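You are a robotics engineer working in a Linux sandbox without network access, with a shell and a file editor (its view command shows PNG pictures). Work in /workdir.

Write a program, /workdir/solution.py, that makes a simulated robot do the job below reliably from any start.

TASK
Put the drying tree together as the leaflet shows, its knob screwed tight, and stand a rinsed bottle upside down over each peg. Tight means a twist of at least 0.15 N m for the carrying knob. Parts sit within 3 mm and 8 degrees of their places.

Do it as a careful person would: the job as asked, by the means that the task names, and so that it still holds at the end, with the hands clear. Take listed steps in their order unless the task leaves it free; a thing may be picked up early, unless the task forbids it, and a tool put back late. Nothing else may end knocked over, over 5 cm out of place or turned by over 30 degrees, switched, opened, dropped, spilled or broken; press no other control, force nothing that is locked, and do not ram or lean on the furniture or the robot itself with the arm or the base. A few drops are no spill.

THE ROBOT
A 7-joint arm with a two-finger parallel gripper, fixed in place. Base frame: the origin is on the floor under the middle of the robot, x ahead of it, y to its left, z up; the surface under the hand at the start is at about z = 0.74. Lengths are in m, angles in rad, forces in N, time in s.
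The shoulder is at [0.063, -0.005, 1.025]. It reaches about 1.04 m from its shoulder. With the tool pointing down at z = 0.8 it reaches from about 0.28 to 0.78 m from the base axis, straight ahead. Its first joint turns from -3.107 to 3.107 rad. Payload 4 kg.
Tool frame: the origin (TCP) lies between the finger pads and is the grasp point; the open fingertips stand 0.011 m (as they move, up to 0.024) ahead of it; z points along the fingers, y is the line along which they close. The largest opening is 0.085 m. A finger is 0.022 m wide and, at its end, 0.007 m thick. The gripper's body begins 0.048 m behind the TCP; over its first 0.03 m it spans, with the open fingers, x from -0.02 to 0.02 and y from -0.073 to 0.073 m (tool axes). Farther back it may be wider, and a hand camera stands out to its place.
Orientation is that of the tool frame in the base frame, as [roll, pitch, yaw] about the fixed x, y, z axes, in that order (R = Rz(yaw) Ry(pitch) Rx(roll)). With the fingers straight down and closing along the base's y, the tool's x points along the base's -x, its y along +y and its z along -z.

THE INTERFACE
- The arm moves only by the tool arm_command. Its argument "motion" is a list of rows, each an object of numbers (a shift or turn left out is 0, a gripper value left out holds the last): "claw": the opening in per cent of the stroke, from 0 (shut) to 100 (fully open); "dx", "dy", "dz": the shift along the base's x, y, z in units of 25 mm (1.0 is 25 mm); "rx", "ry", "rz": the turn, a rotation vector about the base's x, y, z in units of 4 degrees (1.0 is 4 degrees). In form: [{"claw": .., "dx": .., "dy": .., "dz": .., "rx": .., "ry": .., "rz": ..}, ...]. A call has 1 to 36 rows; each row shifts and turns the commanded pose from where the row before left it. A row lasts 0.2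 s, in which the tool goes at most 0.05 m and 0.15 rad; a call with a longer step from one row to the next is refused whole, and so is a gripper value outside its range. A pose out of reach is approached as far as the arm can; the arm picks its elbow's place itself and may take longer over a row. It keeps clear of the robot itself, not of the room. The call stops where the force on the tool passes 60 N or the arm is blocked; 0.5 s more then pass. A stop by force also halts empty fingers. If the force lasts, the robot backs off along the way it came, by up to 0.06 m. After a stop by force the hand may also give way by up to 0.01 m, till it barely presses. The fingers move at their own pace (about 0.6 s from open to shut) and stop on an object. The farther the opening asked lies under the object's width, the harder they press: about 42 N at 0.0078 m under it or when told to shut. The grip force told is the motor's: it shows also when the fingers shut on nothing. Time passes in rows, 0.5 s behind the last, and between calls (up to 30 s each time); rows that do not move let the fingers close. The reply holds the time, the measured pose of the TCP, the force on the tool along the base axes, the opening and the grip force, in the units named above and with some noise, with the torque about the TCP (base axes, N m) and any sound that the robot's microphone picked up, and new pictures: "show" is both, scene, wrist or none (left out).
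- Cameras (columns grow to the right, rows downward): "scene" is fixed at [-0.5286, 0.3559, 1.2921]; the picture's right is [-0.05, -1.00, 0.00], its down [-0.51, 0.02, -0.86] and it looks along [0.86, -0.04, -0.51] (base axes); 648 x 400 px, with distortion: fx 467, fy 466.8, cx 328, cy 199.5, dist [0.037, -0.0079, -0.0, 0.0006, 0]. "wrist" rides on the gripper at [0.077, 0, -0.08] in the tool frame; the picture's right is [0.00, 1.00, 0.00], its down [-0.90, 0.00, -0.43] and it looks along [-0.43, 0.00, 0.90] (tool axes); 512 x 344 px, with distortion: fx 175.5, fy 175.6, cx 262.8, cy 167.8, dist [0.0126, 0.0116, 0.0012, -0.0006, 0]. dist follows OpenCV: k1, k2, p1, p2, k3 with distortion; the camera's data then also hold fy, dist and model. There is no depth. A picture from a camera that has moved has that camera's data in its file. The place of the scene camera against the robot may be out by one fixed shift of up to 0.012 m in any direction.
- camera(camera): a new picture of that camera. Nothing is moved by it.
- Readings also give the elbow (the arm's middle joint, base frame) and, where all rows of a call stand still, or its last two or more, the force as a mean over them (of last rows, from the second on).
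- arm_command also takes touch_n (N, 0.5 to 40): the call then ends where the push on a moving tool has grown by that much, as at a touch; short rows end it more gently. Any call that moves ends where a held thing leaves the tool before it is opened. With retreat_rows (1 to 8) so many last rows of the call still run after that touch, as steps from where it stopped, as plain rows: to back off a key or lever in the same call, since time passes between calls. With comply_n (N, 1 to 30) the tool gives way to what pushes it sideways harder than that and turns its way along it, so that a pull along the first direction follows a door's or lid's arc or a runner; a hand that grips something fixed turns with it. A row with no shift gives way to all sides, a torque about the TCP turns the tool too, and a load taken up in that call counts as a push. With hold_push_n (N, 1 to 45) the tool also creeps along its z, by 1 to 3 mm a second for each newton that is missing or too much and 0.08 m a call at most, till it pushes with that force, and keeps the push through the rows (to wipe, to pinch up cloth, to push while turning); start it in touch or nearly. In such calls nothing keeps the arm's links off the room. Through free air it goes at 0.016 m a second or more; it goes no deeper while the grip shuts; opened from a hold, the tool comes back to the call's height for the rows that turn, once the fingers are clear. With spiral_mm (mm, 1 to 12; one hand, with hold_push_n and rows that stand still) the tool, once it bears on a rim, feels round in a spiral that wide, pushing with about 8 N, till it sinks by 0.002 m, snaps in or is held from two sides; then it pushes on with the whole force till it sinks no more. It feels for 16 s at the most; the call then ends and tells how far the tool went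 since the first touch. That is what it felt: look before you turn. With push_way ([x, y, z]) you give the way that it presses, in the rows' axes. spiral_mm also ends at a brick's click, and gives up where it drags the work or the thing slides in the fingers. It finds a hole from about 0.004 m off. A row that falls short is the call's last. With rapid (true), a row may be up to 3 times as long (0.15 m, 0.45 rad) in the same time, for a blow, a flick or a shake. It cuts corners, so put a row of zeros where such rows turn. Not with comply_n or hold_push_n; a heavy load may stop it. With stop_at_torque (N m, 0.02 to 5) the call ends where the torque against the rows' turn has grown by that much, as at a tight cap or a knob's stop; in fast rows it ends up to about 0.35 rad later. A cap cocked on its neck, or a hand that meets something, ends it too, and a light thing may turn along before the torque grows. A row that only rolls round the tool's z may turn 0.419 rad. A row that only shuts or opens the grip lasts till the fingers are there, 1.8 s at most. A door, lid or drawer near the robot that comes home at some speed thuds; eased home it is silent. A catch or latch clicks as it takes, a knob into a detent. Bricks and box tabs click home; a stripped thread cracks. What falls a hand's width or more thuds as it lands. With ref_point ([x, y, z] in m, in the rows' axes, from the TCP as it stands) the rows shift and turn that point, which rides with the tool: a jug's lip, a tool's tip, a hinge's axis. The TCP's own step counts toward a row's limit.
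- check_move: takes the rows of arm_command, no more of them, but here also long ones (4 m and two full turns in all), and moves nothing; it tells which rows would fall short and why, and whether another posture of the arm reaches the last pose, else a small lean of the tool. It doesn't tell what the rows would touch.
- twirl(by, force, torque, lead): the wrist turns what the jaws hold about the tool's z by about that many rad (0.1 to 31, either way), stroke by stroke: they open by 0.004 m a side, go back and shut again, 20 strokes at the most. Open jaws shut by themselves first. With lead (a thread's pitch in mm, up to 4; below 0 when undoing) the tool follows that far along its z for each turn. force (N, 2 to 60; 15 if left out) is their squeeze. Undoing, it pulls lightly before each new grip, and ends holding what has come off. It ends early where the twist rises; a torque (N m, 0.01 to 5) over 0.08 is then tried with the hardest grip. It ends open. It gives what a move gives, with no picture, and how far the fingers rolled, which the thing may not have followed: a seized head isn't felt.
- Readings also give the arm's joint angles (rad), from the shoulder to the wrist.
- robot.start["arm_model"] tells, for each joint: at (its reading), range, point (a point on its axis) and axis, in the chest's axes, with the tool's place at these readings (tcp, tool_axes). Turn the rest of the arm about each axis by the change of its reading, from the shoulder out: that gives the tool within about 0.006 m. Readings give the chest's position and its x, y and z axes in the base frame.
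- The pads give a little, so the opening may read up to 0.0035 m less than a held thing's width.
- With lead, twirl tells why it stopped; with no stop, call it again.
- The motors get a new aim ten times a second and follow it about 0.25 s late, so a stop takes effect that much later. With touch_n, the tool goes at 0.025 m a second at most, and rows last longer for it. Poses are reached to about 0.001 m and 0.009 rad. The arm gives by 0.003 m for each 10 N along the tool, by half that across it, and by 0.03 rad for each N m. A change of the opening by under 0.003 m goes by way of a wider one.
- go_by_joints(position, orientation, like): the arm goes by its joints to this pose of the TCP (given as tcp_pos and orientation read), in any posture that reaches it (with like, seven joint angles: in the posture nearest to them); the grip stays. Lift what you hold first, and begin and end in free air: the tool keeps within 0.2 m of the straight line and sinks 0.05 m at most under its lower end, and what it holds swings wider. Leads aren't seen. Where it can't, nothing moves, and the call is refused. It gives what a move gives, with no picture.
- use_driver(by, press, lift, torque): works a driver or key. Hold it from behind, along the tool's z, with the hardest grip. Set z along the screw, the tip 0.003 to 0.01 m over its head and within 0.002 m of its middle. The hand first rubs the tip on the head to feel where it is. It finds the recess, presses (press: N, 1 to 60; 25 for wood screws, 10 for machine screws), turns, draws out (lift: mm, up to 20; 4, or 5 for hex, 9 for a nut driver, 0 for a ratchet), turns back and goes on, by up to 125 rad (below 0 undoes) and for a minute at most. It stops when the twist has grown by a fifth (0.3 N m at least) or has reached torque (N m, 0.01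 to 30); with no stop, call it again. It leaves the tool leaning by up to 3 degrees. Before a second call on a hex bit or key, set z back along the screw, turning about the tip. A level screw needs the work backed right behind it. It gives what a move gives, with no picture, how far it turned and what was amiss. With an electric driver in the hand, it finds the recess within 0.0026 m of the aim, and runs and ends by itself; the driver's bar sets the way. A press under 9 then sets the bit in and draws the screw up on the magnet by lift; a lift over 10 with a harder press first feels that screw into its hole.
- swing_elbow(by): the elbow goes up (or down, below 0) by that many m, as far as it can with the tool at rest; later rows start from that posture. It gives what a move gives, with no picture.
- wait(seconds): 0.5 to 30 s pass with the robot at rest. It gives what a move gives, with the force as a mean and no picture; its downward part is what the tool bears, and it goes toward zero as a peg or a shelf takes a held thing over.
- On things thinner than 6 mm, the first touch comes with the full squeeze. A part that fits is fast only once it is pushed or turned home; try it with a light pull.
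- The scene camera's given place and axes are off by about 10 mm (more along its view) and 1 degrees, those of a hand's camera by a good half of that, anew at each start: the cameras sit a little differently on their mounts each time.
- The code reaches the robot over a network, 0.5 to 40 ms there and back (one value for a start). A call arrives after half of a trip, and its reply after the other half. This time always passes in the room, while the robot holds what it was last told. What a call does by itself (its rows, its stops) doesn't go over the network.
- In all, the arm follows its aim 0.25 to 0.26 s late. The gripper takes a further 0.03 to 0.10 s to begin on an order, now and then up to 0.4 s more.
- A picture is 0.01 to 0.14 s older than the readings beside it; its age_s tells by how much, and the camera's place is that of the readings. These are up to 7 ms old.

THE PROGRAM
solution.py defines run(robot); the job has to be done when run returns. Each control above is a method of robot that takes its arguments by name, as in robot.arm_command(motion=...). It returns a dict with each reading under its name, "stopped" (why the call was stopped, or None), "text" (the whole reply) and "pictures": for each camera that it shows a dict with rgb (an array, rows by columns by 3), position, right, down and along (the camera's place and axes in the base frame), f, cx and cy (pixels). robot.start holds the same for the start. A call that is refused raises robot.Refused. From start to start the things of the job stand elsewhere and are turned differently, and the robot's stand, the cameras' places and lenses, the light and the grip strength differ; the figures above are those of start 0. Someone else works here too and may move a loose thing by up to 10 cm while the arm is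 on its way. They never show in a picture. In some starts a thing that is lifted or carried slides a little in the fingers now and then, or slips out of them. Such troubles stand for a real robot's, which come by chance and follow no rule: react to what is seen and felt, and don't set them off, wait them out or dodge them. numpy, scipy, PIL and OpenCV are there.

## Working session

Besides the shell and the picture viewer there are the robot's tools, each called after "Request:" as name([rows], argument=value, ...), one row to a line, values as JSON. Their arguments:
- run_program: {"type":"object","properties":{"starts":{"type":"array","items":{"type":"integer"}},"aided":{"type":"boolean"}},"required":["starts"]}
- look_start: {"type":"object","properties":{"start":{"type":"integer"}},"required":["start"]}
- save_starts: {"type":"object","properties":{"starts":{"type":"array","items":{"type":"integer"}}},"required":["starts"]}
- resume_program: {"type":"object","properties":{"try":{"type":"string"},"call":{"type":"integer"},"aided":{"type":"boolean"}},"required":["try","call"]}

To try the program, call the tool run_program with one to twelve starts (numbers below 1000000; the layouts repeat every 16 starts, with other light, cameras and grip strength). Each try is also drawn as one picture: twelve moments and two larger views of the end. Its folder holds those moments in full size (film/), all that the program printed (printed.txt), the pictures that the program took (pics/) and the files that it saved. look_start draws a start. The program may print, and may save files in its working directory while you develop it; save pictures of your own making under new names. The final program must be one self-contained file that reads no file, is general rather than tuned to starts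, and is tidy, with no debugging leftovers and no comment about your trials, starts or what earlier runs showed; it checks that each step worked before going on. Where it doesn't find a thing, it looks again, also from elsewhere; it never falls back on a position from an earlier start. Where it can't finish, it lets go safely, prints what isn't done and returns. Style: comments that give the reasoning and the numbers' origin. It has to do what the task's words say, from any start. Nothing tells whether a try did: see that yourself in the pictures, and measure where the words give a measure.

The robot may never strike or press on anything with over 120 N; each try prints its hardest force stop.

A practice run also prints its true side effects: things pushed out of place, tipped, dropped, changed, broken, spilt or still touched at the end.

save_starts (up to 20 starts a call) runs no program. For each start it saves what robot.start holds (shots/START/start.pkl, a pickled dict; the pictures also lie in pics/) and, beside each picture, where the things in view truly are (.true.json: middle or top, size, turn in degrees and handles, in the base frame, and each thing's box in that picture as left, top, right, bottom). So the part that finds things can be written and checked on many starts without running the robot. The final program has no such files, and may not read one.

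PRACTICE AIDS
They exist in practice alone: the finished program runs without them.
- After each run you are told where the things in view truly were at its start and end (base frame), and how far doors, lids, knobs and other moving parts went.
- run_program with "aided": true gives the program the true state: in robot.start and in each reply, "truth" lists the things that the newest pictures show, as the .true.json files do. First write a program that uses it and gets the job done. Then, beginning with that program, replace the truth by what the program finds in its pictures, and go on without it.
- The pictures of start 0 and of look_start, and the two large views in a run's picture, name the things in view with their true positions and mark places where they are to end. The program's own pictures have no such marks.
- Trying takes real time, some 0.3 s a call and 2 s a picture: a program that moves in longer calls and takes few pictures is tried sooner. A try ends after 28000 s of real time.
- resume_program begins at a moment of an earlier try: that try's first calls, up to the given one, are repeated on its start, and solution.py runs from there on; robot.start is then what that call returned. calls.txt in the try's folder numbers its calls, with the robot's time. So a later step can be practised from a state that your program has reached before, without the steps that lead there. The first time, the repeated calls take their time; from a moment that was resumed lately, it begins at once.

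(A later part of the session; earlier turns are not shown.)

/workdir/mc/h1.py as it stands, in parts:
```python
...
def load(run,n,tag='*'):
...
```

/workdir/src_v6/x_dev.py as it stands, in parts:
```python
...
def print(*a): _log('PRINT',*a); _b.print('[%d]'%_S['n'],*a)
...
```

View /workdir/runs/019_start4035/film.png

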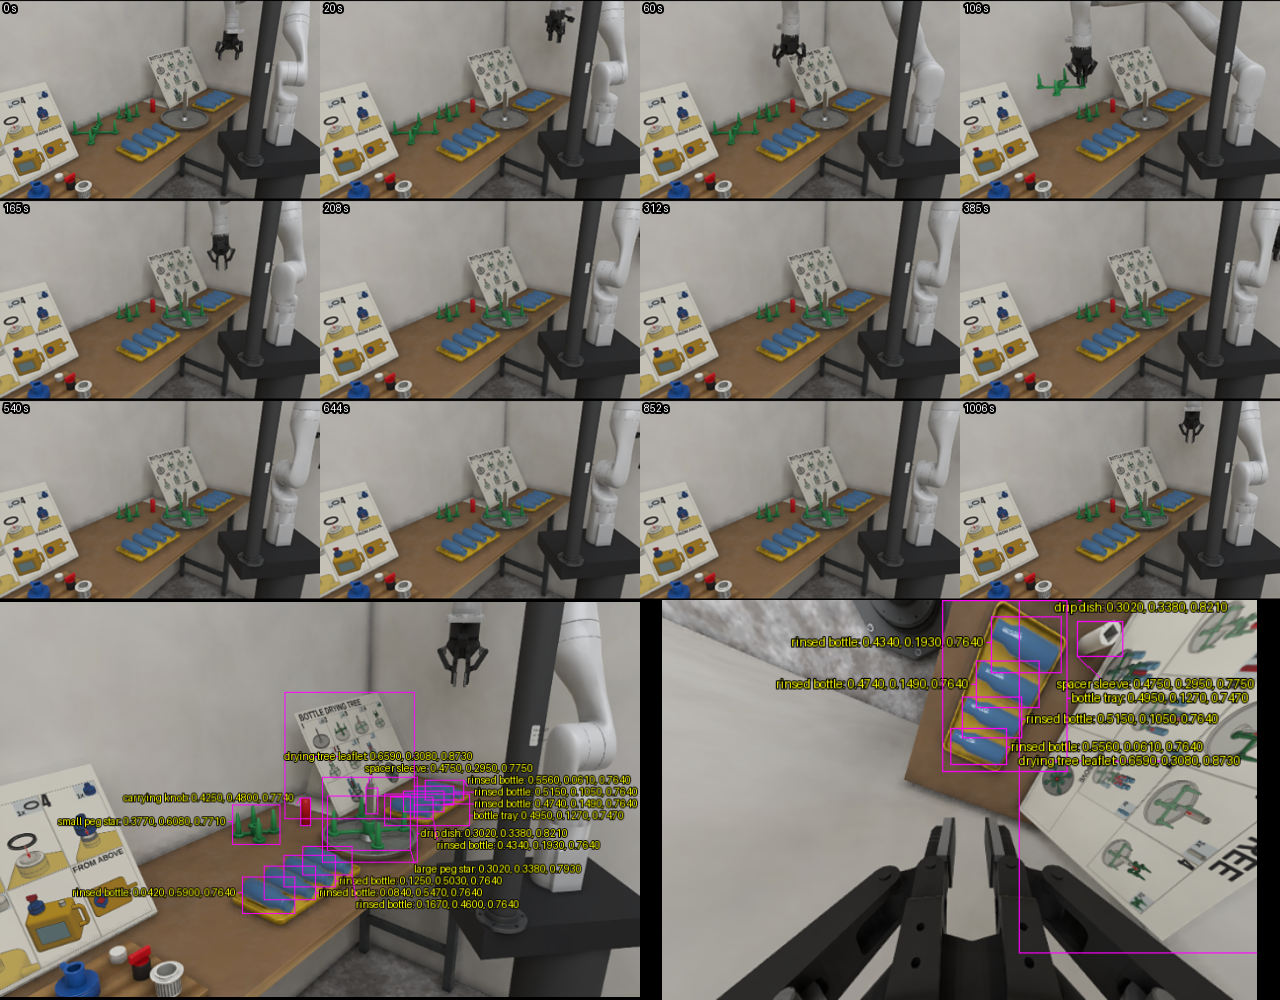

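```bash
cd /workdir; python3 - <<'E'
import json,glob,numpy as np
for f in sorted(glob.glob('runs/019_start4035/pics/*_wrist.json')):
    d=json.load(open(f))
    print(f[-14:], np.round(d['position'],3), np.round(d['along'],2), np.round(d['right'],2))
E
cat src/40_room.py src/70_scout.py
```

```text
000_wrist.json [0.464 0.047 1.064] [ 0.43 -0.   -0.9 ] [-0.  1. -0.]
002_wrist.json [0.464 0.047 1.064] [ 0.43 -0.   -0.9 ] [-0.  1. -0.]
006_wrist.json [0.487 0.119 1.17 ] [ 0.04 -0.43 -0.9 ] [ 0.99  0.11 -0.  ]
009_wrist.json [0.54  0.048 1.191] [-0.09 -0.01 -1.  ] [ 0.11 -0.99  0.  ]
012_wrist.json [ 0.503 -0.035  1.169] [-0.04  0.43 -0.9 ] [-0.99 -0.11 -0.  ]
014_wrist.json [0.3   0.253 1.02 ] [ 0.03  0.43 -0.9 ] [-1.    0.05 -0.  ]
017_wrist.json [0.374 0.296 1.02 ] [-0.38  0.19 -0.9 ] [-0.44 -0.9   0.  ]
020_wrist.json [0.362 0.382 1.02 ] [-0.32 -0.29 -0.9 ] [ 0.67 -0.74  0.  ]
022_wrist.json [0.28  0.403 1.02 ] [ 0.14 -0.41 -0.9 ] [0.95 0.32 0.  ]
026_wrist.json [0.374 0.511 1.117] [-0.18 -0.03 -0.98] [ 0.14 -0.99  0.  ]
030_wrist.json [0.271 0.692 0.95 ] [-0.24 -0.11 -0.96] [ 0.41 -0.91 -0.  ]
036_wrist.json [0.27  0.691 0.869] [-0.24 -0.11 -0.96] [ 0.41 -0.91  0.01]
041_wrist.json [0.246 0.286 1.066] [-0.14  0.23 -0.96] [-0.86 -0.52  0.  ]
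044_wrist.json [0.246 0.286 1.041] [-0.13  0.22 -0.97] [-0.86 -0.51  0.  ]
051_wrist.json [0.246 0.287 0.891] [-0.13  0.22 -0.97] [-0.86 -0.51 -0.  ]
055_wrist.json [0.246 0.288 1.068] [-0.13  0.22 -0.97] [-0.86 -0.51 -0.  ]
061_wrist.json [ 0.268 -0.172  1.116] [-0.08 -0.16 -0.98] [ 0.9  -0.43 -0.  ]
064_wrist.json [ 0.115 -0.236  1.1  ] [ 0.36 -0.24 -0.9 ] [0.57 0.82 0.  ]
069_wrist.json [ 0.267 -0.171  1.117] [-0.07 -0.17 -0.98] [ 0.9  -0.43  0.  ]
071_wrist.json [ 0.166 -0.205  1.1  ] [ 0.07 -0.42 -0.9 ] [ 0.99  0.16 -0.  ]
076_wrist.json [ 0.268 -0.171  1.117] [-0.08 -0.17 -0.98] [ 0.9  -0.43 -0.  ]
079_wrist.json [ 0.115 -0.236  1.1  ] [ 0.35 -0.25 -0.9 ] [0.57 0.82 0.  ]
084_wrist.json [ 0.268 -0.172  1.117] [-0.08 -0.16 -0.98] [ 0.9  -0.43 -0.  ]
086_wrist.json [ 0.166 -0.205  1.099] [ 0.07 -0.42 -0.9 ] [0.99 0.16 0.01]
090_wrist.json [ 0.248 -0.217  1.117] [-0.14 -0.12 -0.98] [ 0.67 -0.74  0.  ]
093_wrist.json [ 0.115 -0.236  1.099] [ 0.36 -0.24 -0.9 ] [0.57 0.82 0.  ]
097_wrist.json [ 0.267 -0.171  1.117] [-0.08 -0.17 -0.98] [ 0.91 -0.42  0.  ]
099_wrist.json [ 0.115 -0.237  1.1  ] [ 0.35 -0.25 -0.9 ] [ 0.57  0.82 -0.  ]
104_wrist.json [ 0.248 -0.218  1.117] [-0.14 -0.12 -0.98] [ 0.67 -0.74 -0.  ]
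106_wrist.json [ 0.115 -0.236  1.099] [ 0.36 -0.25 -0.9 ] [0.57 0.82 0.  ]
110_wrist.json [ 0.267 -0.171  1.117] [-0.08 -0.17 -0.98] [ 0.91 -0.42  0.  ]
113_wrist.json [ 0.166 -0.205  1.1  ] [ 0.07 -0.42 -0.9 ] [ 0.99  0.16 -0.  ]
117_wrist.json [ 0.248 -0.218  1.118] [-0.14 -0.12 -0.98] [ 0.67 -0.74 -0.  ]
119_wrist.json [ 0.115 -0.236  1.1  ] [ 0.35 -0.25 -0.9 ] [0.58 0.82 0.  ]
124_wrist.json [ 0.23  -0.205  1.117] [-0.08 -0.17 -0.98] [ 0.91 -0.42  0.  ]
126_wrist.json [ 0.166 -0.204  1.099] [ 0.07 -0.43 -0.9 ] [0.99 0.16 0.  ]
130_wrist.json [ 0.267 -0.171  1.117] [-0.07 -0.17 -0.98] [ 0.91 -0.42  0.  ]
132_wrist.json [ 0.115 -0.236  1.099] [ 0.36 -0.25 -0.9 ] [ 0.57  0.82 -0.  ]
136_wrist.json [ 0.268 -0.172  1.157] [-0.08 -0.16 -0.98] [ 0.91 -0.42 -0.  ]
139_wrist.json [ 0.115 -0.237  1.1  ] [ 0.35 -0.24 -0.9 ] [0.57 0.82 0.  ]
143_wrist.json [ 0.23  -0.205  1.117] [-0.08 -0.17 -0.98] [ 0.91 -0.42  0.  ]
145_wrist.json [ 0.165 -0.205  1.1  ] [ 0.07 -0.42 -0.9 ] [0.99 0.16 0.  ]
149_wrist.json [ 0.248 -0.218  1.117] [-0.13 -0.12 -0.98] [ 0.67 -0.74  0.  ]
151_wrist.json [ 0.166 -0.204  1.1  ] [ 0.07 -0.42 -0.9 ] [ 0.99  0.16 -0.  ]
156_wrist.json [0.47  0.077 1.17 ] [ 0.4  -0.17 -0.9 ] [ 0.39  0.92 -0.  ]

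# --------------------------------------------------------------------------
# The room
# --------------------------------------------------------------------------

CELL = 0.005
GRID = np.arange(-1.2, 1.2, CELL)  # x and y of a map of all that is within reach


def wood_map(views, height):
    """For each cell of the map at this height, in what share of the pictures
    it shows bare wood, and whether any shows it. Near pictures count far more
    than distant ones."""
    votes, total = 0.0, 0.0
    for view in views:
        wood, seen = view.cut("wood", GRID, GRID, height)
        x, y, z = view.origin
        weight = seen / ((GRID[None] - x) ** 2 + (GRID[:, None] - y) ** 2 + (z - TABLE) ** 2) ** 2
        votes, total = votes + weight * wood, total + weight
    return votes / (total + 1e-9), total > 0


class Room:
    """Walls and standing leaflets, from where the bench top shows. Beyond its
    back edge and its ends there is a wall, or nothing has been seen."""

    def __init__(self, views):
        patches, count = label(wood_map(views, 0)[0] > 0.3)
        sizes = np.bincount(patches.ravel())[1:]
        if count == 0 or sizes.max() * CELL ** 2 < 0.05:
            raise Trouble("no bench in view")
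        rows, cols = np.nonzero(patches == 1 + sizes.argmax())
        top = np.c_[GRID[cols], GRID[rows], 0 * rows]
        # The bench is narrowest from front to back.
        angles = bearing(top.mean(0)) + np.arange(-90, 90, 0.5) * DEG
        self.back = heading(min(angles, key=lambda a: np.ptp(top @ heading(a))))
        self.right = np.cross(self.back, UP)
        along, depth = top @ self.right, top @ self.back
        self.front, self.ends = depth.min(), (along.min(), along.max())
        # Planes as (normal, offset), with the free side at normal . p < offset.
        self.planes = [(-UP, -TABLE), (self.back, np.percentile(depth, 99.8)),
                       (self.right, self.ends[1]), (-self.right, 0.1 - self.ends[0])]
        # How far back each 20 mm strip of the top is free. Dips narrower than
        # the dish come from things that stand near the edge.
        strips = ((along - self.ends[0]) / 0.02).astype(int)
        free = np.full(strips.max() + 1, self.front)
        np.maximum.at(free, strips, depth)
        free = grey_closing(free, 13, mode="reflect")
        free = np.minimum(free, np.minimum(np.r_[free[1:], 9], np.r_[9, free[:-1]]))
        # Cylinders (end, end, radius). The robot's own mast and the head on
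        # it come first, as measured in the scene camera's pictures, and wider
        # at the elbow's height: the robot keeps that 0.12 m from the mast's
        # axis and 0.175 m from the head's.
        self.rods = [((-0.07, 0.162, TABLE), (-0.07, 0.162, 1.3), 0.035),
                     ((-0.07, 0.162, 1.33), (-0.07, 0.162, 1.5), 0.062),
                     ((-0.05, 0.03, 1.56), (-0.05, 0.27, 1.56), 0.115)]
        # A leaflet is a tent 0.265 m high whose front leans back by 27 degrees.
        for strip in np.nonzero(free < self.planes[1][1] - 0.08)[0]:
            foot = ((self.ends[0] + 0.02 * strip + 0.01) * self.right +
                    (free[strip] + 0.012) * self.back + TABLE * UP)
            ridge = foot + 0.125 * self.back + 0.27 * UP
            self.rods += [(foot, ridge, 0.011), (ridge, foot + 0.2 * self.back, 0.011)]

    def spot(self, along, depth, height):
        """The point so far to the right, behind the front edge and above the top."""
        return along * self.right + (self.front + depth) * self.back + (TABLE + height) * UP

    def on_bench(self, point, margin=0.0):
        return (point @ self.back > self.front + margin and
                all(point @ normal < offset - margin for normal, offset in self.planes[1:]))

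    def round_patches(self, views):
        """Places on the bench that could be the dish's, the likeliest first:
        no wood shows inside its 115 mm rim, and wood does outside it."""
        wood, seen = wood_map(views, 0.014)
        steps = CELL * np.arange(-30, 31)
        radius = np.hypot(*np.meshgrid(steps, steps))

        def ring_mean(image, inner, outer):
            ring = np.float32((radius >= inner) & (radius <= outer))
            return cv2.filter2D(np.float32(image), -1, ring / ring.sum())

        # What is not in view counts neither for nor against.
        balance = np.where(seen, 2 * wood - 1, 0)
        score = (ring_mean(balance, 0.122, 0.15) - ring_mean(balance, 0.07, 0.108)) / 2
        rows, cols = np.nonzero((score > 0.3) & (score == cv2.dilate(score, np.ones((21, 21)))))
        places = np.c_[GRID[cols], GRID[rows], TABLE + 0 * rows][np.argsort(-score[rows, cols])]
        return [place for place in places if self.on_bench(place, 0.05)]

    def bare_spots(self, views):
        """Places on the bench where a bottle could lie any way round, with
        60 mm of bare wood on all sides."""
        bare = np.uint8(wood_map(views, 0)[0] > 0.6)
        free = cv2.distanceTransform(bare, cv2.DIST_L2, 5) * CELL
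        spots = []
        for row, col in sorted(np.argwhere(free > 0.06), key=lambda cell: -free[tuple(cell)]):
            spot = np.array([GRID[col], GRID[row], TABLE])
            if self.on_bench(spot, 0.08) and all(norm(spot - other) > 0.08 for other in spots):
                spots.append(spot)
        return spots

# --------------------------------------------------------------------------
# Getting about and looking round
# --------------------------------------------------------------------------

# How well a pose is known before a fit: shift x, y, z, then turn about them.
STANDING = (FREE, FREE, 1e-4, 1e-4, 1e-4, FREE)  # flat on the bench
LYING = (FREE, FREE, 0.001, 1e-4, 1e-4, FREE)  # level, on the bench or in a tray
RESTING = (FREE, FREE, 0.005, 0.1, 0.1, FREE)  # perhaps on a rim or another part
SEEN = (0.01, 0.01, 0.001, 0.008, 0.008, 0.2)  # found before; may have been nudged
SEATED = (0.0007, 0.0007, 0.0005, 0.008, 0.008, 0.04)  # within a bore's play
PEGGED = (0.002, 0.002, 0.0005, 0.008, 0.008, 0.04)  # within a bottle's play on its peg
VIEWING = 0.28  # tool height for looking round: the fingers clear the finished tree
CLEAR = 0.35  # a tool height above all that stands on the bench
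TOUCH = 3  # N; the least that stands clear of the force reading's noise


class Scout:
    """Moves the hand through free air, and keeps the world up to date."""

    def __init__(self, robot):
        self.arm = Arm(robot)
        self.eye = Eye(robot.start["pictures"]["wrist"]["rgb"])
        self.world = World(Chain(robot.start))
        self.things = self.world.things
        self.dish = None
        self.tree_moved = False
        self.unsure_near = None  # where things may no longer be as they were seen
        self.overviews = []  # the latest pictures of wide stretches of the bench

    def travel(self, goal, T):
        """Go to the tool pose T, in the posture goal, by a free route."""
        arm = self.arm
        if norm(difference(arm.T, T)[:3]) < 0.02 and abs(goal - arm.q).max() < 0.3:
            arm.line(T)
            return
        way = self.world.route(arm.q, goal, arm.width)
        # In legs short enough for the arm to go straight from joints to joints.
        stops = [q for a, b in itertools.pairwise(way) if abs(b - a).max() > 1e-6
                 for q in np.linspace(a, b, 2 + int(abs(b - a)[:6].max() / 0.9))[1:]]
        for q in stops:
            self.leg(q, T if q is stops[-1] else None)

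    def leg(self, q, T=None, splits=2):
        """Go straight in the joints to q. The robot may find no way for a long
        leg and yet one for each half of it."""
        try:
            self.arm.by_joints(self.world.chain.forward(q[None])[0][0] if T is None else T, q)
        except Refusal:
            if splits == 0:
                raise
            self.leg((self.arm.q + q) / 2, None, splits - 1)
            self.leg(q, T, splits - 1)

    def rise(self, height):
        """Straight up to this height over the bench, if the tool is lower."""
        arm = self.arm
        if arm.T[2, 3] < TABLE + height:
            arm.line(shifted(arm.T, UP * (TABLE + height - arm.T[2, 3])), step=0.014)

    def look(self):
        view, held = View(self.arm.picture(), self.eye), self.world.held
        if held:
            held.T = view.tool @ self.world.hold
            view.behind_load = view.cover(self.dish, [held]) < 1
        return view

    def look_from(self, point, side, tilt=0.0):
        """A picture from about this place, or none if the hand cannot go there."""
        options = [(hand_pose(point + UP * up + self.world.room.back * back, side + turn, tilt),
                    10 * (up + abs(back)) + abs(turn))
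                   for up in (0, 0.04) for back in (0, -0.05) for turn in (0, -0.4, 0.4)]
        poses, costs = map(np.array, zip(*options))
        try:
            i, q = self.world.choose(poses, 0, self.arm.width, self.arm.q, costs)
            self.travel(q, poses[i])
        except Refusal:
            return []
        return [self.look()]

    def sides(self, point, turns):
        """Stations over a point, the camera turned by these angles from the
        bench's back, in the order that suits the wrist."""
        sense = np.sign(self.arm.q[6]) * DEG
        return [(point, bearing(self.world.room.back) + sense * turn) for turn in turns]

    def match(self, thing, views):
        """View.match, over several pictures."""
        counts, shares = np.transpose([view.match(thing, self.things) for view in views])
        return counts.sum(), counts @ shares / max(counts.sum(), 1)

    def refit(self, thing, views, spread):
        """Fit a thing to edges up to 10 px off, and to near ones only, since a
        sleeve's dark bore can draw its outline off. The closer fit stays."""
        was, fits = thing.T, []
        for reaches in ((10, 6, 3, 2), (4, 3, 2)):
            thing.T = was
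            self.eye.fit([(thing, views, spread)], self.things, reaches, creases=False)
            fits.append((sum(view.closeness(thing, self.things) for view in views), thing.T))
        thing.T = max(fits, key=lambda fit: fit[0])[1]

    def agrees(self, thing, view, share=0.7):
        count, found = view.match(thing, self.things)
        return count >= 20 and found >= share

    def look_round(self):
        """Pictures to all sides from where the hand starts, which is known to
        be free."""
        arm, chain = self.arm, self.world.chain
        views = [self.look()]
        self.rise(CLEAR)
        out = arm.T[:3, 3] - chain.shoulder
        point = chain.shoulder + min(0.44, norm(out[:2])) * heading(bearing(out))
        point[2] = TABLE + CLEAR
        for turn in np.sign(arm.q[6]) * np.array([90, 0, -90]) * DEG:
            T = hand_pose(point, bearing(out) + turn, 20 * DEG * (turn == 0))
            for swing in SWINGS:
                try:
                    arm.by_joints(T, chain.solve(T[None], swing)[0])
                except Refusal:
                    continue
                views.append(self.look())
                break
        self.world.room = Room(views)
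        return views

    def viewing(self):
        """The tool's height for looking round; a load hangs up to 0.1 m lower."""
        return VIEWING + 0.1 * bool(self.world.held)

    def stations(self, near):
        """Places to look from, all over the bench, the nearest to a point first."""
        room = self.world.room
        alongs = np.arange(room.ends[1] - 0.18, room.ends[0] + 0.1, -0.22)
        ahead = bearing(room.back)
        places = [(room.spot(along, depth, self.viewing()), ahead + turn * DEG, tilt * DEG)
                  for along in alongs
                  for depth, turn, tilt in ((0.18, 0, 15), (0.14, 80, 0), (0.22, -80, 0))]
        return sorted(places, key=lambda place: norm(place[0][:2] - near[:2]))

    def find_dish(self, views):
        """Find the dish and measure it from several sides. The first time,
        that also tells how the camera sits on the hand."""
        room, known = self.world.room, self.eye.calibrated
        near = (self.dish if known else self.arm).T[:3, 3]
        for station in self.stations(near)[:8]:
            # Others move a thing by 0.1 m at most.
            places = [at for at in room.round_patches(views) if not known or norm(at - near) < 0.15]
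            if places:
                if self.dish is None:
                    self.dish = Thing(DISH, pose(places[0]))
                    self.things.append(self.dish)
                self.move_tree(shifted(self.dish.T, places[0] - self.dish.T[:3, 3]))
                views = self.circle_dish()
                if len(views) >= 3 and self.measure_dish(views):
                    self.tree_moved = False
                    return views
            views = views[-1:] + self.look_from(*station)
        raise Trouble("the drip dish was not found")

    def circle_dish(self):
        """The post's width shows its turn. Steps of 67.5 degrees spread the
        views evenly over its faces, so that blur does not bias it."""
        room, place = self.world.room, self.dish.T[:3, 3]
        low = len(self.tree()) == 1 and not self.world.held  # 27 mm over the bare post
        stations = self.sides(place + UP * (0.2 if low else self.viewing()), (101, 34, -34, -101))
        if not self.eye.calibrated:  # the camera's own turn shows only from off the post's axis
            stations += [(place + UP * VIEWING + 0.04 * room.back + along * room.right,
                          bearing(room.back), 15 * DEG) for along in (0.2, -0.17)]
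        return [view for station in stations for view in self.look_from(*station)]

    def refind_dish(self):
        """Rise clear of the tree, wherever it is now, and look for it."""
        self.rise(self.viewing())
        stations = self.sides(self.dish.T[:3, 3] + UP * self.viewing(), (90, -90))
        self.find_dish([view for station in stations for view in self.look_from(*station)])

    def tree(self):
        return [self.dish] + [thing for thing in self.things if thing.place]

    def move_tree(self, T):
        """The dish has the pose T; what is on it has gone along."""
        move = T @ inverse(self.dish.T)
        for thing in self.tree():
            thing.T = move @ thing.T

    def fit_tree(self, views, spread, reaches, **options):
        was = self.dish.T
        self.eye.fit([(self.dish, views, spread)], self.things, reaches, **options)
        found, self.dish.T = self.dish.T, was
        self.move_tree(found)

    def measure_dish(self, views):
        first = not self.eye.calibrated
        self.fit_tree(views, STANDING, (14, 10, 6, 4, 3), mount=first, creases=False)
        counts, shares = np.transpose([view.match(self.dish, self.things) for view in views])
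        found = np.sum(counts >= 20) >= 3 and shares[counts >= 20].min() >= 0.6
        if first:
            self.eye.calibrated, self.eye.mount = found, self.eye.mount if found else np.eye(4)
            for view in views:
                view.place()
        if found:
            self.eye.fit_turn(self.tree(), views[:4], self.things)
            self.fit_tree(views, (*STANDING[:5], 0.05), (4, 3, 2, 2), mount=first)
            self.fit_stars(views)
        return found

    def fit_stars(self, views):
        stars = [thing for thing in self.tree() if thing.shape.paint == "green"]
        for star in stars:
            self.eye.fit([(star, views, SEATED)], self.things, (7, 4, 2, 2), creases=False)
        return stars

    def see_tree(self, *views):
        """Refit the dish and the stars on it, and see that they have not moved.
        If they had, hardly any of their outline would lie on an edge."""
        before = {thing: thing.T for thing in self.tree()}
        self.fit_tree(views, (0.002, 0.002, 1e-4, 1e-4, 1e-4, 0.005), (6, 4, 2, 2))
        marks = [self.dish] + self.fit_stars(views)
        counts, shares = np.transpose([self.match(thing, views) for thing in marks])
        shift = norm(self.dish.T[:3, 3] - before[self.dish][:3, 3])
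        share = counts @ shares / max(counts.sum(), 1)
        # At a slant, 1 mm of error in height makes 3 mm in distance. Such a
        # picture only serves as a check.
        slanted = views[0].tool[2, 2] > -np.cos(40 * DEG)
        if counts.sum() < 40 or share < 0.6 or slanted:
            for thing, T in before.items():
                thing.T = T
        if counts.sum() >= 40 and (share < 0.35 or shift > 0.005):
            self.tree_moved = True
            raise Trouble("the dish is no longer where it was")

    def missing(self):
        return [shape for shape, count in KIT if len(self.world.all(shape)) < count]

    def detect(self, views):
        """Add the missing parts that two or more of these pictures agree on.
        A print on a leaflet is flat and small, and the other kit's parts have
        other outlines, so these fail."""
        for shape in self.missing():
            guesses = [(score, T, view) for view in views for score, T in view.guesses(shape)]
            for _, T, view in sorted(guesses, key=lambda guess: -guess[0])[:50]:
                thing = Thing(shape, T)
                if shape in self.missing() and self.could_be(thing):
                    if self.confirm(thing, view, views) and self.could_be(thing):
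                        self.things.append(thing)

    def could_be(self, thing):
        """On the bench, and not where one of its kind is known to be?"""
        return self.world.room.on_bench(thing.middle(), -0.01) and all(
            norm(other.middle() - thing.middle()) > 0.028 for other in self.world.all(thing.shape))

    def confirm(self, thing, view, views):
        """Fit a guess from one picture to the others."""
        fits = []
        # A footprint hardly tells end from end.
        for thing.T in [thing.T, thing.reversed()] if thing.lies() else [thing.T]:
            self.eye.fit([(thing, [view], RESTING)], self.things, (8, 5, 3), creases=False)
            if not self.agrees(thing, view, 0.5):
                continue
            seen_in = sorted(views, key=lambda v: -v.match(thing, self.things)[0])[:4]
            self.refit(thing, seen_in, RESTING)
            good = [v for v in seen_in if self.agrees(thing, v)]
            # A strip of white paper or floor can have four fifths of a lying
            # sleeve's outline, in the odd picture.
            strip = thing.shape is SLEEVE and thing.lies()
            if len(good) >= 2 and not (strip and self.match(thing, seen_in)[1] < 0.8):
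                fits.append((sum(v.closeness(thing, self.things) for v in good), thing.T, good))
        if fits:
            _, thing.T, good = max(fits, key=lambda fit: fit[0])
            self.settle(thing, good)
        return bool(fits)

    def settle(self, thing, views):
        """Height and lean are measured poorly. So a part that seems to rest
        nearly flat is taken to do just that, unless it fits worse by a tenth."""
        was, share, axis = thing.T, self.match(thing, views)[1], thing.T[:3, 2]
        for tilt, height, _ in thing.shape.rests:
            if abs(lean(was) - tilt) < 8 * DEG:
                flat = np.cos(tilt) * UP + np.sin(tilt) * heading(bearing(axis))
                lift = UP * (TABLE + height - was[2, 3])
                thing.T = nudged(was, np.r_[lift, np.cross(axis, flat)])
                self.refit(thing, views, LYING if tilt == 90 * DEG else STANDING)
                if self.match(thing, views)[1] < share - 0.1:
                    thing.T = was

    def review(self, views):
        """Strike off the loose parts that these pictures should show and do
        not. If they have only been nudged, they are found again at once."""
        for thing in [thing for thing in self.things if thing not in self.tree()]:
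            counts, shares = np.transpose([view.match(thing, self.things) for view in views])
            if np.sum(counts >= 30) >= 2 and shares[counts >= 30].max() < 0.65:
                self.things.remove(thing)

    def search(self, near, views=(), most=9):
        """Look near a point, and farther for as long as a part is missing."""
        views, self.unsure_near = list(views), None
        for station in self.stations(near)[:most]:
            fresh = self.look_from(*station) if len(views) < 3 or self.missing() else []
            views += fresh
            if fresh and len(views) >= 3:
                self.review(views[-3:])
                self.detect(views[-8:])
        self.overviews = (self.overviews + views)[-16:]

    def survey(self):
        """Find the bench, the dish and all the parts."""
        self.arm.claw(STROKE)
        wide = self.look_round()
        views = self.find_dish(wide)
        for view in wide:
            view.place()
        room = self.world.room = Room(wide + views)
        middle = self.dish.T[:3, 3] @ room.right
        for along in (middle - 0.36, room.ends[1] - 0.16):
            views += self.look_from(room.spot(along, 0.19, VIEWING), bearing(room.back), 15 * DEG)
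        self.world.room = Room(wide + views)
        self.detect(views[-8:])
        self.search(self.dish.T[:3, 3], views)

    def track(self, thing, views, spread=SEEN, least=0.6):
        """Refit a thing in new pictures. Tells whether it is still about there."""
        was = thing.T
        self.refit(thing, views, spread)
        count, share = self.match(thing, views)
        if count < 12 or share < least:
            thing.T = was
        return thing.T is not was

    def lose(self, thing, why):
        """Strike a part off; it will be looked for anew."""
        self.things.remove(thing)
        self.unsure_near = thing.middle()
        raise Trouble(f"the {thing.shape.name} {why}")
```

```bash
cd /workdir; cat src/60_plan.py; cat src/50_arm.py
```

```text
# --------------------------------------------------------------------------
# Planning: which grip, from which side, and by which way
# --------------------------------------------------------------------------

FINGER_GAP = 0.006  # on each side of a part; bottles lie 20 mm apart
HOVER = 0.08  # over a grip on the bench, so the fingers clear any loose part
HEADROOM = 0.035  # over a post or peg, for a part that has slid in the fingers
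SWINGS = (0.0, 0.6, -0.6)  # of joint 3: the elbow on top, or to one side
# Joint changes that take the hand out of a tight place: up (shoulder back),
# in (elbow folded) or sideways.
RISE = np.array([0, -1, 0, 0, 0, 1, 0])
FOLD = np.array([0, -1, 0, 1, 0, 0, 0])
SWEEP = np.array([1, 0, 0, 0, 0, 0, 0])
ESCAPES = np.array([0.1 * RISE, 0.2 * RISE, 0.35 * RISE, 0.15 * RISE + 0.25 * FOLD,
                    0.15 * RISE + 0.25 * SWEEP, 0.15 * RISE - 0.25 * SWEEP])
LEVER = np.array([0.7, 0.7, 0.4, 0.5, 0.3, 0.3, 0.12])  # m at the hand per rad of each joint


# The tool's pose in a part's axes (or many such poses), the part's width
# there, the room that is left for each finger when it is open, and whether the
# grip only serves to move the part on the bench.
Grip = namedtuple("Grip", "pose width gap makeshift")


def opening(grip):
    return grip.width + 2 * grip.gap


def grip_pose(point, width, side, slant, twist, depth):
    """Slanted from a part's axis toward a side, and twisted about the fingers.
    Coming along the axis, their tips go 12 mm past the point; coming across
    it, a corner of each (they are 22 mm wide) goes depth past the axis."""
    across = 45 * DEG < slant < 135 * DEG
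    past = (depth - 0.011 * abs(np.cos(slant))) / np.sin(slant) if across else 0.012
    return hand_pose(point, side, slant) @ pose(UP * (past - fingertip(width)), UP * twist)


def grips(thing):
    """The grips by which a part can be put into the tree, and their costs."""
    shape = thing.shape
    if thing.lies():
        # The fingers come from above, slanted toward the end that goes down,
        # so that the hand need not lie level to stand the part up.
        down = bearing(-thing.T[2, :3])
        ways = [(down + roll * DEG, slant * DEG, abs(roll) / 40 + (slant - 55) / 60)
                for roll in (0, -15, 15) for slant in (55, 62, 70, 80, 90)]
    else:
        # A knob that is held askew has to be taken anew before it is turned.
        ways = [(side * DEG, slant * DEG, slant / 40 + 0.5 * (slant > 0 and shape is KNOB))
                for side in range(0, 360, 15) for slant in (0, 10, 20, 30)]
    poses, costs = [], []
    for point, (side, slant, cost), twist in itertools.product(shape.grips, ways, (0, np.pi)):
        # 8 mm under a bottle's axis, the tips are still over a tray's 14 mm rim.
        T = grip_pose(point, shape.width, side, slant, twist, 0.008)
        if np.dot(T[:2, 0], point[:2]) <= 0:  # a star's hub is on the camera's side
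            poses.append(T)
            # From behind a bottle the camera sees little of how it sits.
            costs.append(cost + 1.5 * (thing.lies() and T[2, 0] > 0))
    return Grip(np.array(poses), shape.width, FINGER_GAP, False), np.array(costs)


def makeshift_grips(thing):
    """Kinds of grips, with their costs, that only get a fallen part out of a
    tight place. It may have rolled against something, so that no finger fits
    beside it: then a bottle is taken by its neck, and the others end to end."""
    shape, ends = thing.shape, UP * length(thing.shape)
    if shape is BOTTLE:
        kinds = [(np.outer((0.5, 0.7, 0.9), ends), shape.width, 0.004, 0),
                 ([UP * 0.006], NECK, 0.0035, 0)]
    elif shape.paint == "green":
        kinds = [(shape.grips, shape.width, 0.004, 0)]
    else:
        kinds = [(np.outer((0.2, 0.5, 0.8), ends), shape.width, 0.005, 0),
                 ([ends / 2], ends[2], 0.007, 90)]
    for points, width, gap, twist in kinds:
        ways = itertools.product(points, range(0, 360, 15), [90] if twist else range(0, 181, 15),
                                 (twist, twist + 180))
        poses = np.array([grip_pose(point, width, *np.multiply(angles, DEG), 0.005)
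                          for point, *angles in ways])
        slants = np.arccos(np.clip(-(thing.T @ poses)[:, 2, 2], -1, 1)) / DEG
        if slants.min() < 50:
            yield Grip(poses[slants < 50], width, gap, True), slants[slants < 50] / 40


class World:
    """What is known to stand where, and what the arm can do among it."""

    def __init__(self, chain):
        self.chain, self.room, self.things = chain, None, []
        self.held, self.hold = None, None  # a thing, and its pose in tool axes
        self.bumps = []  # cylinders where a finger has met something unknown, such as a rim
        self.doubt = 0.0  # shuffles the costs, so that a plan that failed is not repeated
        self.dice = np.random.default_rng(0)

    def all(self, shape, mounted=None):
        return [thing for thing in self.things
                if thing.shape is shape and mounted in (None, thing.place is not None)]

    def gaps(self, q, width, loaded=False):
        """The least distance of the arm from the room and the things, per
        posture. The fingertips' place is known best: theirs counts threefold."""
        tool, joints, _ = self.chain.forward(q)
        balls = hand_balls(round(width, 3))
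        weights = np.where(balls[:, 2] > -0.035, 1.0 if loaded else 3.0, 1.0)
        if loaded and self.held:
            load = part_balls(self.held.shape)
            balls = np.r_[balls, np.c_[apply(self.hold, load[:, :3]), load[:, 3]]]
        centres = balls[:, :3] @ tool[:, :3, :3].transpose(0, 2, 1) + tool[:, None, :3, 3]
        links = [joints[:, k] + s * (joints[:, k + 2] - joints[:, k])
                 for k in (1, 3) for s in np.arange(0.1, 1.01, 0.15)]
        centres = np.concatenate([centres, np.stack(links, 1)], 1)
        radii = np.r_[balls[:, 3], [0.052] * len(links)]  # the links are 0.09 m thick
        weights = np.r_[weights, np.ones(len(radii) - len(weights))]

        rods = self.room.rods + self.bumps + [
            (*apply(thing.T, np.array([solid.a, solid.b])), solid.r)
            for thing in self.things if thing is not self.held for solid in thing.shape.solids]
        a, b, r = (np.array(column, np.float32) for column in zip(*rods))
        half, middle = norm(b - a) / 2, (a + b) / 2
        axis, points = (b - a) / (2 * half[:, None]), centres.reshape(-1, 3).astype(np.float32)
        along = points @ axis.T - np.sum(middle * axis, 1)
        squared = np.sum(points ** 2, 1)[:, None] - 2 * points @ middle.T + np.sum(middle ** 2, 1)
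        across = np.sqrt(np.maximum(squared - along ** 2, 0))
        away = np.sqrt((np.maximum(across - r, 0) ** 2 +
                        np.maximum(abs(along) - half, 0) ** 2).min(1))
        for normal, offset in self.room.planes:
            away = np.minimum(away, offset - points @ normal)
        return ((away.reshape(len(q), -1) - radii) * weights).min(1)

    def columns(self, poses, rise, swing):
        """For tool poses: postures up the vertical line over each, and a cost."""
        steps = np.linspace(0, rise, 2 + int(rise / 0.03))
        q = np.stack([self.chain.solve(shifted(poses, UP * z), swing) for z in steps], 1)
        cost = self.chain.strain(q.reshape(-1, 7)).reshape(q.shape[:2]).max(1)
        smooth = abs(np.diff(q, axis=1)).max((1, 2)) < 0.5
        return q, np.where(smooth, cost, np.inf) + self.doubt * self.dice.random(len(q))

    def crowding(self, q, width, least=0.007):
        """A cost for coming within 25 mm of anything on the way up through
        these postures; infinite within least. A load counts at the top."""
        gap = self.gaps(q, width).min()
        if self.held:
            gap = min(gap, self.gaps(q[-1:], width, True)[0])
        return np.inf if gap < least else 2 * max(0.0, 1 - gap / 0.025)

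    def choose(self, poses, rise, width, q_now, costs=0.0):
        """The best of these tool poses to come down on from rise above it:
        its number, and the posture at the top."""
        for swing in SWINGS if len(poses) else ():
            q, cost = self.columns(poses, rise, swing)
            cost += costs + 0.1 * np.nan_to_num(abs(q[:, -1] - q_now).max(1))
            best = (np.inf,)
            for i in np.argsort(cost):
                if cost[i] >= best[0]:
                    break
                best = min(best, (cost[i] + self.crowding(q[i], width), i))
            if len(best) > 1:
                return best[1], q[best[1], -1]
        raise Refusal("no free pose within reach")

    def plan(self, thing, grip, costs, hover, seats, rise):
        """The best of these grips with which a thing can also be brought to
        one of the seats, and the posture over it."""
        width = opening(grip)
        # A makeshift grip may all but brush what lies beside the part.
        least = 0.002 if grip.makeshift else 0.007
        puts = seats[None] @ grip.pose[:, None]
        for swing in SWINGS:
            q_take, take = self.columns(thing.T @ grip.pose, hover, swing)
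            for i in np.nonzero(take < np.inf)[0]:
                take[i] += costs[i] + self.crowding(q_take[i], width, least)
            # Pairs of a grip and a seat; fingers that point upward are of no
            # use. Many pairs are all but alike, so a sample of them will do.
            pairs = np.argwhere((take[:, None] < np.inf) & (puts[..., 2, 2] < 0.1))
            which, seat = self.dice.permutation(pairs)[:3000].T
            with suppress(Refusal):
                k, _ = self.choose(puts[which, seat], rise, width, q_take[which, -1], take[which])
                return grip._replace(pose=grip.pose[which[k]]), q_take[which[k], -1]
        raise Refusal(f"no way to grip the {thing.shape.name}")

    def escapes(self, q):
        """Postures near q that may lead out of a tight place; straight up, too."""
        T = self.chain.forward(q[None])[0][0]
        raised = self.chain.solve(np.array([shifted(T, UP * z) for z in (0.06, 0.13)]), q[2])
        return [near for near in (*raised, *(q + ESCAPES)) if abs(near - q).max() < 0.8]

    def route(self, start, goal, width):
        """Postures to pass through, straight in the joints from each to the
        next. Where the escapes give no way, random detours are added."""
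        least = min(0.01, self.gaps(np.array([start, goal]), width, True).min() - 0.002)
        near = np.array(self.escapes(start) + self.escapes(goal))
        detours = (start + goal) / 2 + 0.3 * RISE + self.dice.normal(0, 0.4, (30, 7))
        for vias in (near, np.r_[near, detours]):
            vias = np.clip(vias, self.chain.low + 0.1, self.chain.high - 0.1)
            postures = np.r_[[start, goal], vias[self.gaps(vias, width, True) > least]]
            way = self.shortest(postures, width, least)
            if way:
                return postures[way]
        raise Refusal("no free way for the arm")

    def shortest(self, postures, width, least):
        """The shortest way from posture 0 to posture 1 that keeps 40 mm clear,
        as far as any does. A leg is checked, in steps of 20 mm at the hand,
        only once it lies on the best way so far."""
        cost = 0.15 + abs(postures[:, None] - postures).max(2)
        cost += self.doubt * self.dice.random(cost.shape)
        checked = set()
        while True:
            total, before = dijkstra(cost, indices=0, return_predecessors=True)
            if total[1] == np.inf:
                return None
            way = [1]
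            while way[0] != 0:
                way.insert(0, before[way[0]])
            legs = set(itertools.pairwise(way)) - checked
            if not legs:
                return way
            checked |= legs
            for i, k in legs:
                a, b = postures[i], postures[k]
                steps = np.linspace(a, b, 2 + int(norm((b - a) * LEVER) / 0.02))
                gaps = self.gaps(steps, width, True)
                crowding = np.sum(np.maximum(1 - gaps / 0.04, 0) ** 2)
                cost[i, k] += crowding if gaps.min() > least else np.inf

# --------------------------------------------------------------------------
# The arm
# --------------------------------------------------------------------------

class Chain:
    """The arm's kinematics, for many postures at once."""

    def __init__(self, start):
        model = start["arm_model"]
        chest = pose(start["chest position"])
        chest[:3, :3] = np.transpose(start["chest axes"])
        tool = pose(model["tcp"])
        tool[:3, :3] = np.transpose(model["tool_axes"])
        self.tool, self.points = chest @ tool, apply(chest, np.array(model["point"]))
        self.axes = np.array(model["axis"]) @ chest[:3, :3].T
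        self.at, (self.low, self.high) = np.array(model["at"]), np.transpose(model["range"])
        self.shoulder, elbow, wrist = self.points[[1, 3, 5]]
        self.upper, self.fore = norm(elbow - self.shoulder), norm(wrist - elbow)
        self.hand = norm(self.tool[:3, 3] - wrist)

    def forward(self, q):
        """Tool poses, and a point on each joint's axis with that axis."""
        T, points, axes = np.tile(np.eye(4), (len(q), 1, 1)), [], []
        for point, axis, angles in zip(self.points, self.axes, (q - self.at).T):
            points.append(T[:, :3, :3] @ point + T[:, :3, 3])
            axes.append(T[:, :3, :3] @ axis)
            turn = np.tile(np.eye(4), (len(q), 1, 1))
            turn[:, :3, :3] = Rotation.from_rotvec(angles[:, None] * axis).as_matrix()
            turn[:, :3, 3] = point - turn[:, :3, :3] @ point
            T = T @ turn
        return T @ self.tool, np.stack(points, 1), np.stack(axes, 1)

    def solve(self, T, swing=0.0):
        """Postures for tool poses, elbow up, with joint 3 at swing; NaN where
        there is none. Solved for straight links, then corrected for the few
        millimetres by which the real ones are set off."""
        x, y, z = (T[:, :3, 3] - self.hand * T[:, :3, 2] - self.shoulder).T
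        bend = (x * x + y * y + z * z - self.upper ** 2 - self.fore ** 2)
        q4 = np.arccos(np.clip(bend / (2 * self.upper * self.fore), -0.95, 0.98))
        out, up = self.fore * np.sin(q4), self.upper + self.fore * np.cos(q4)
        ahead, aside = out * np.cos(swing), -out * np.sin(swing)
        q2 = np.arccos(np.clip(z / np.hypot(ahead, up), -1, 1)) - np.arctan2(ahead, up)
        q1 = np.arctan2(y, x) - np.arctan2(aside, ahead * np.cos(q2) + up * np.sin(q2))
        forearm = (Rotation.from_euler("ZY", np.c_[q1, q2]) *
                   Rotation.from_euler("ZY", np.c_[q4 * 0 - swing, q4]))
        W = forearm.inv().as_matrix() @ T[:, :3, :3] * (-1, -1, 1)
        q = np.c_[q1, q2, q4 * 0 + swing, q4, -np.arctan2(W[:, 1, 2], W[:, 0, 2]),
                  np.arccos(np.clip(W[:, 2, 2], -1, 1)), -np.arctan2(W[:, 2, 1], -W[:, 2, 0])]
        for _ in range(3):
            tool, points, axes = self.forward(q)
            turn = Rotation.from_matrix(T[:, :3, :3] @ tool[:, :3, :3].transpose(0, 2, 1))
            miss = np.c_[T[:, :3, 3] - tool[:, :3, 3], turn.as_rotvec()]
            J = np.concatenate([np.cross(axes, tool[:, None, :3, 3] - points), axes], 2)
            J[:, 2] = 0
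            q = q + np.linalg.solve(J @ J.transpose(0, 2, 1) + 1e-4 * np.eye(7),
                                    J @ miss[..., None])[..., 0]
        q[norm(miss) > 0.003] = np.nan
        return q

    def strain(self, q):
        """A cost for postures near a joint's end, or with the elbow or wrist
        nearly straight. Infinite where too little is left for straight moves,
        in which the arm picks its own way."""
        spare = np.c_[np.minimum(q - self.low, self.high - q), q[:, 3] - 0.3, q[:, 5] - 0.2]
        cost = np.sum(np.clip(1 - spare / 0.45, 0, 1) ** 2, 1) + 0.5 * q[:, 2] ** 2
        return np.where(spare.min(1) > 0.1, cost, np.inf)


class Arm:
    """The robot's calls, in metres, with the last readings."""

    def __init__(self, robot):
        self.robot = robot
        self.note(robot.start)

    def note(self, reply):
        self.reply, self.T = reply, tool_pose(reply)
        self.q, self.width = np.array(reply["joint angles"]), reply["gripper_width"]
        return reply

    def call(self, name, **arguments):
        try:
            return self.note(getattr(self.robot, name)(**arguments))
        except self.robot.Refused as refusal:
            raise Refusal(f"{name} was refused: {refusal}") from None

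    def rows(self, T, step):
        """Equal rows from the measured pose to T."""
        move = difference(self.T, T)
        count = int(min(36, max(norm(move[:3]) / step, norm(move[3:]) / 0.1) + 1))
        units = move / count / np.repeat([0.025, 4 * DEG], 3)
        return [dict(zip(("dx", "dy", "dz", "rx", "ry", "rz"), map(float, units)))] * count

    def line(self, T, step=0.02, **options):
        """Go straight to T. Tells whether the move ran to its end."""
        return not self.call("arm_command", motion=self.rows(T, step), **options)["stopped"]

    def can_reach(self, T):
        return not self.robot.check_move(motion=self.rows(T, 0.04)).get("would fall short")

    def by_joints(self, T, q):
        angles = Rotation.from_matrix(T[:3, :3]).as_euler("xyz")
        reply = self.call("go_by_joints", position=T[:3, 3].tolist(),
                          orientation=angles.tolist(), like=q.tolist())
        if reply["stopped"]:
            raise Trouble(f"stopped on the way: {reply['stopped']}")

    def claw(self, width):
        self.call("arm_command", motion=[{"claw": float(100 * np.clip(width / STROKE, 0, 1))}])

    def picture(self):
        """A picture after a row at rest, since it is older than its readings."""
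        return self.call("arm_command", motion=[{"dx": 0.0}], show="wrist")
```

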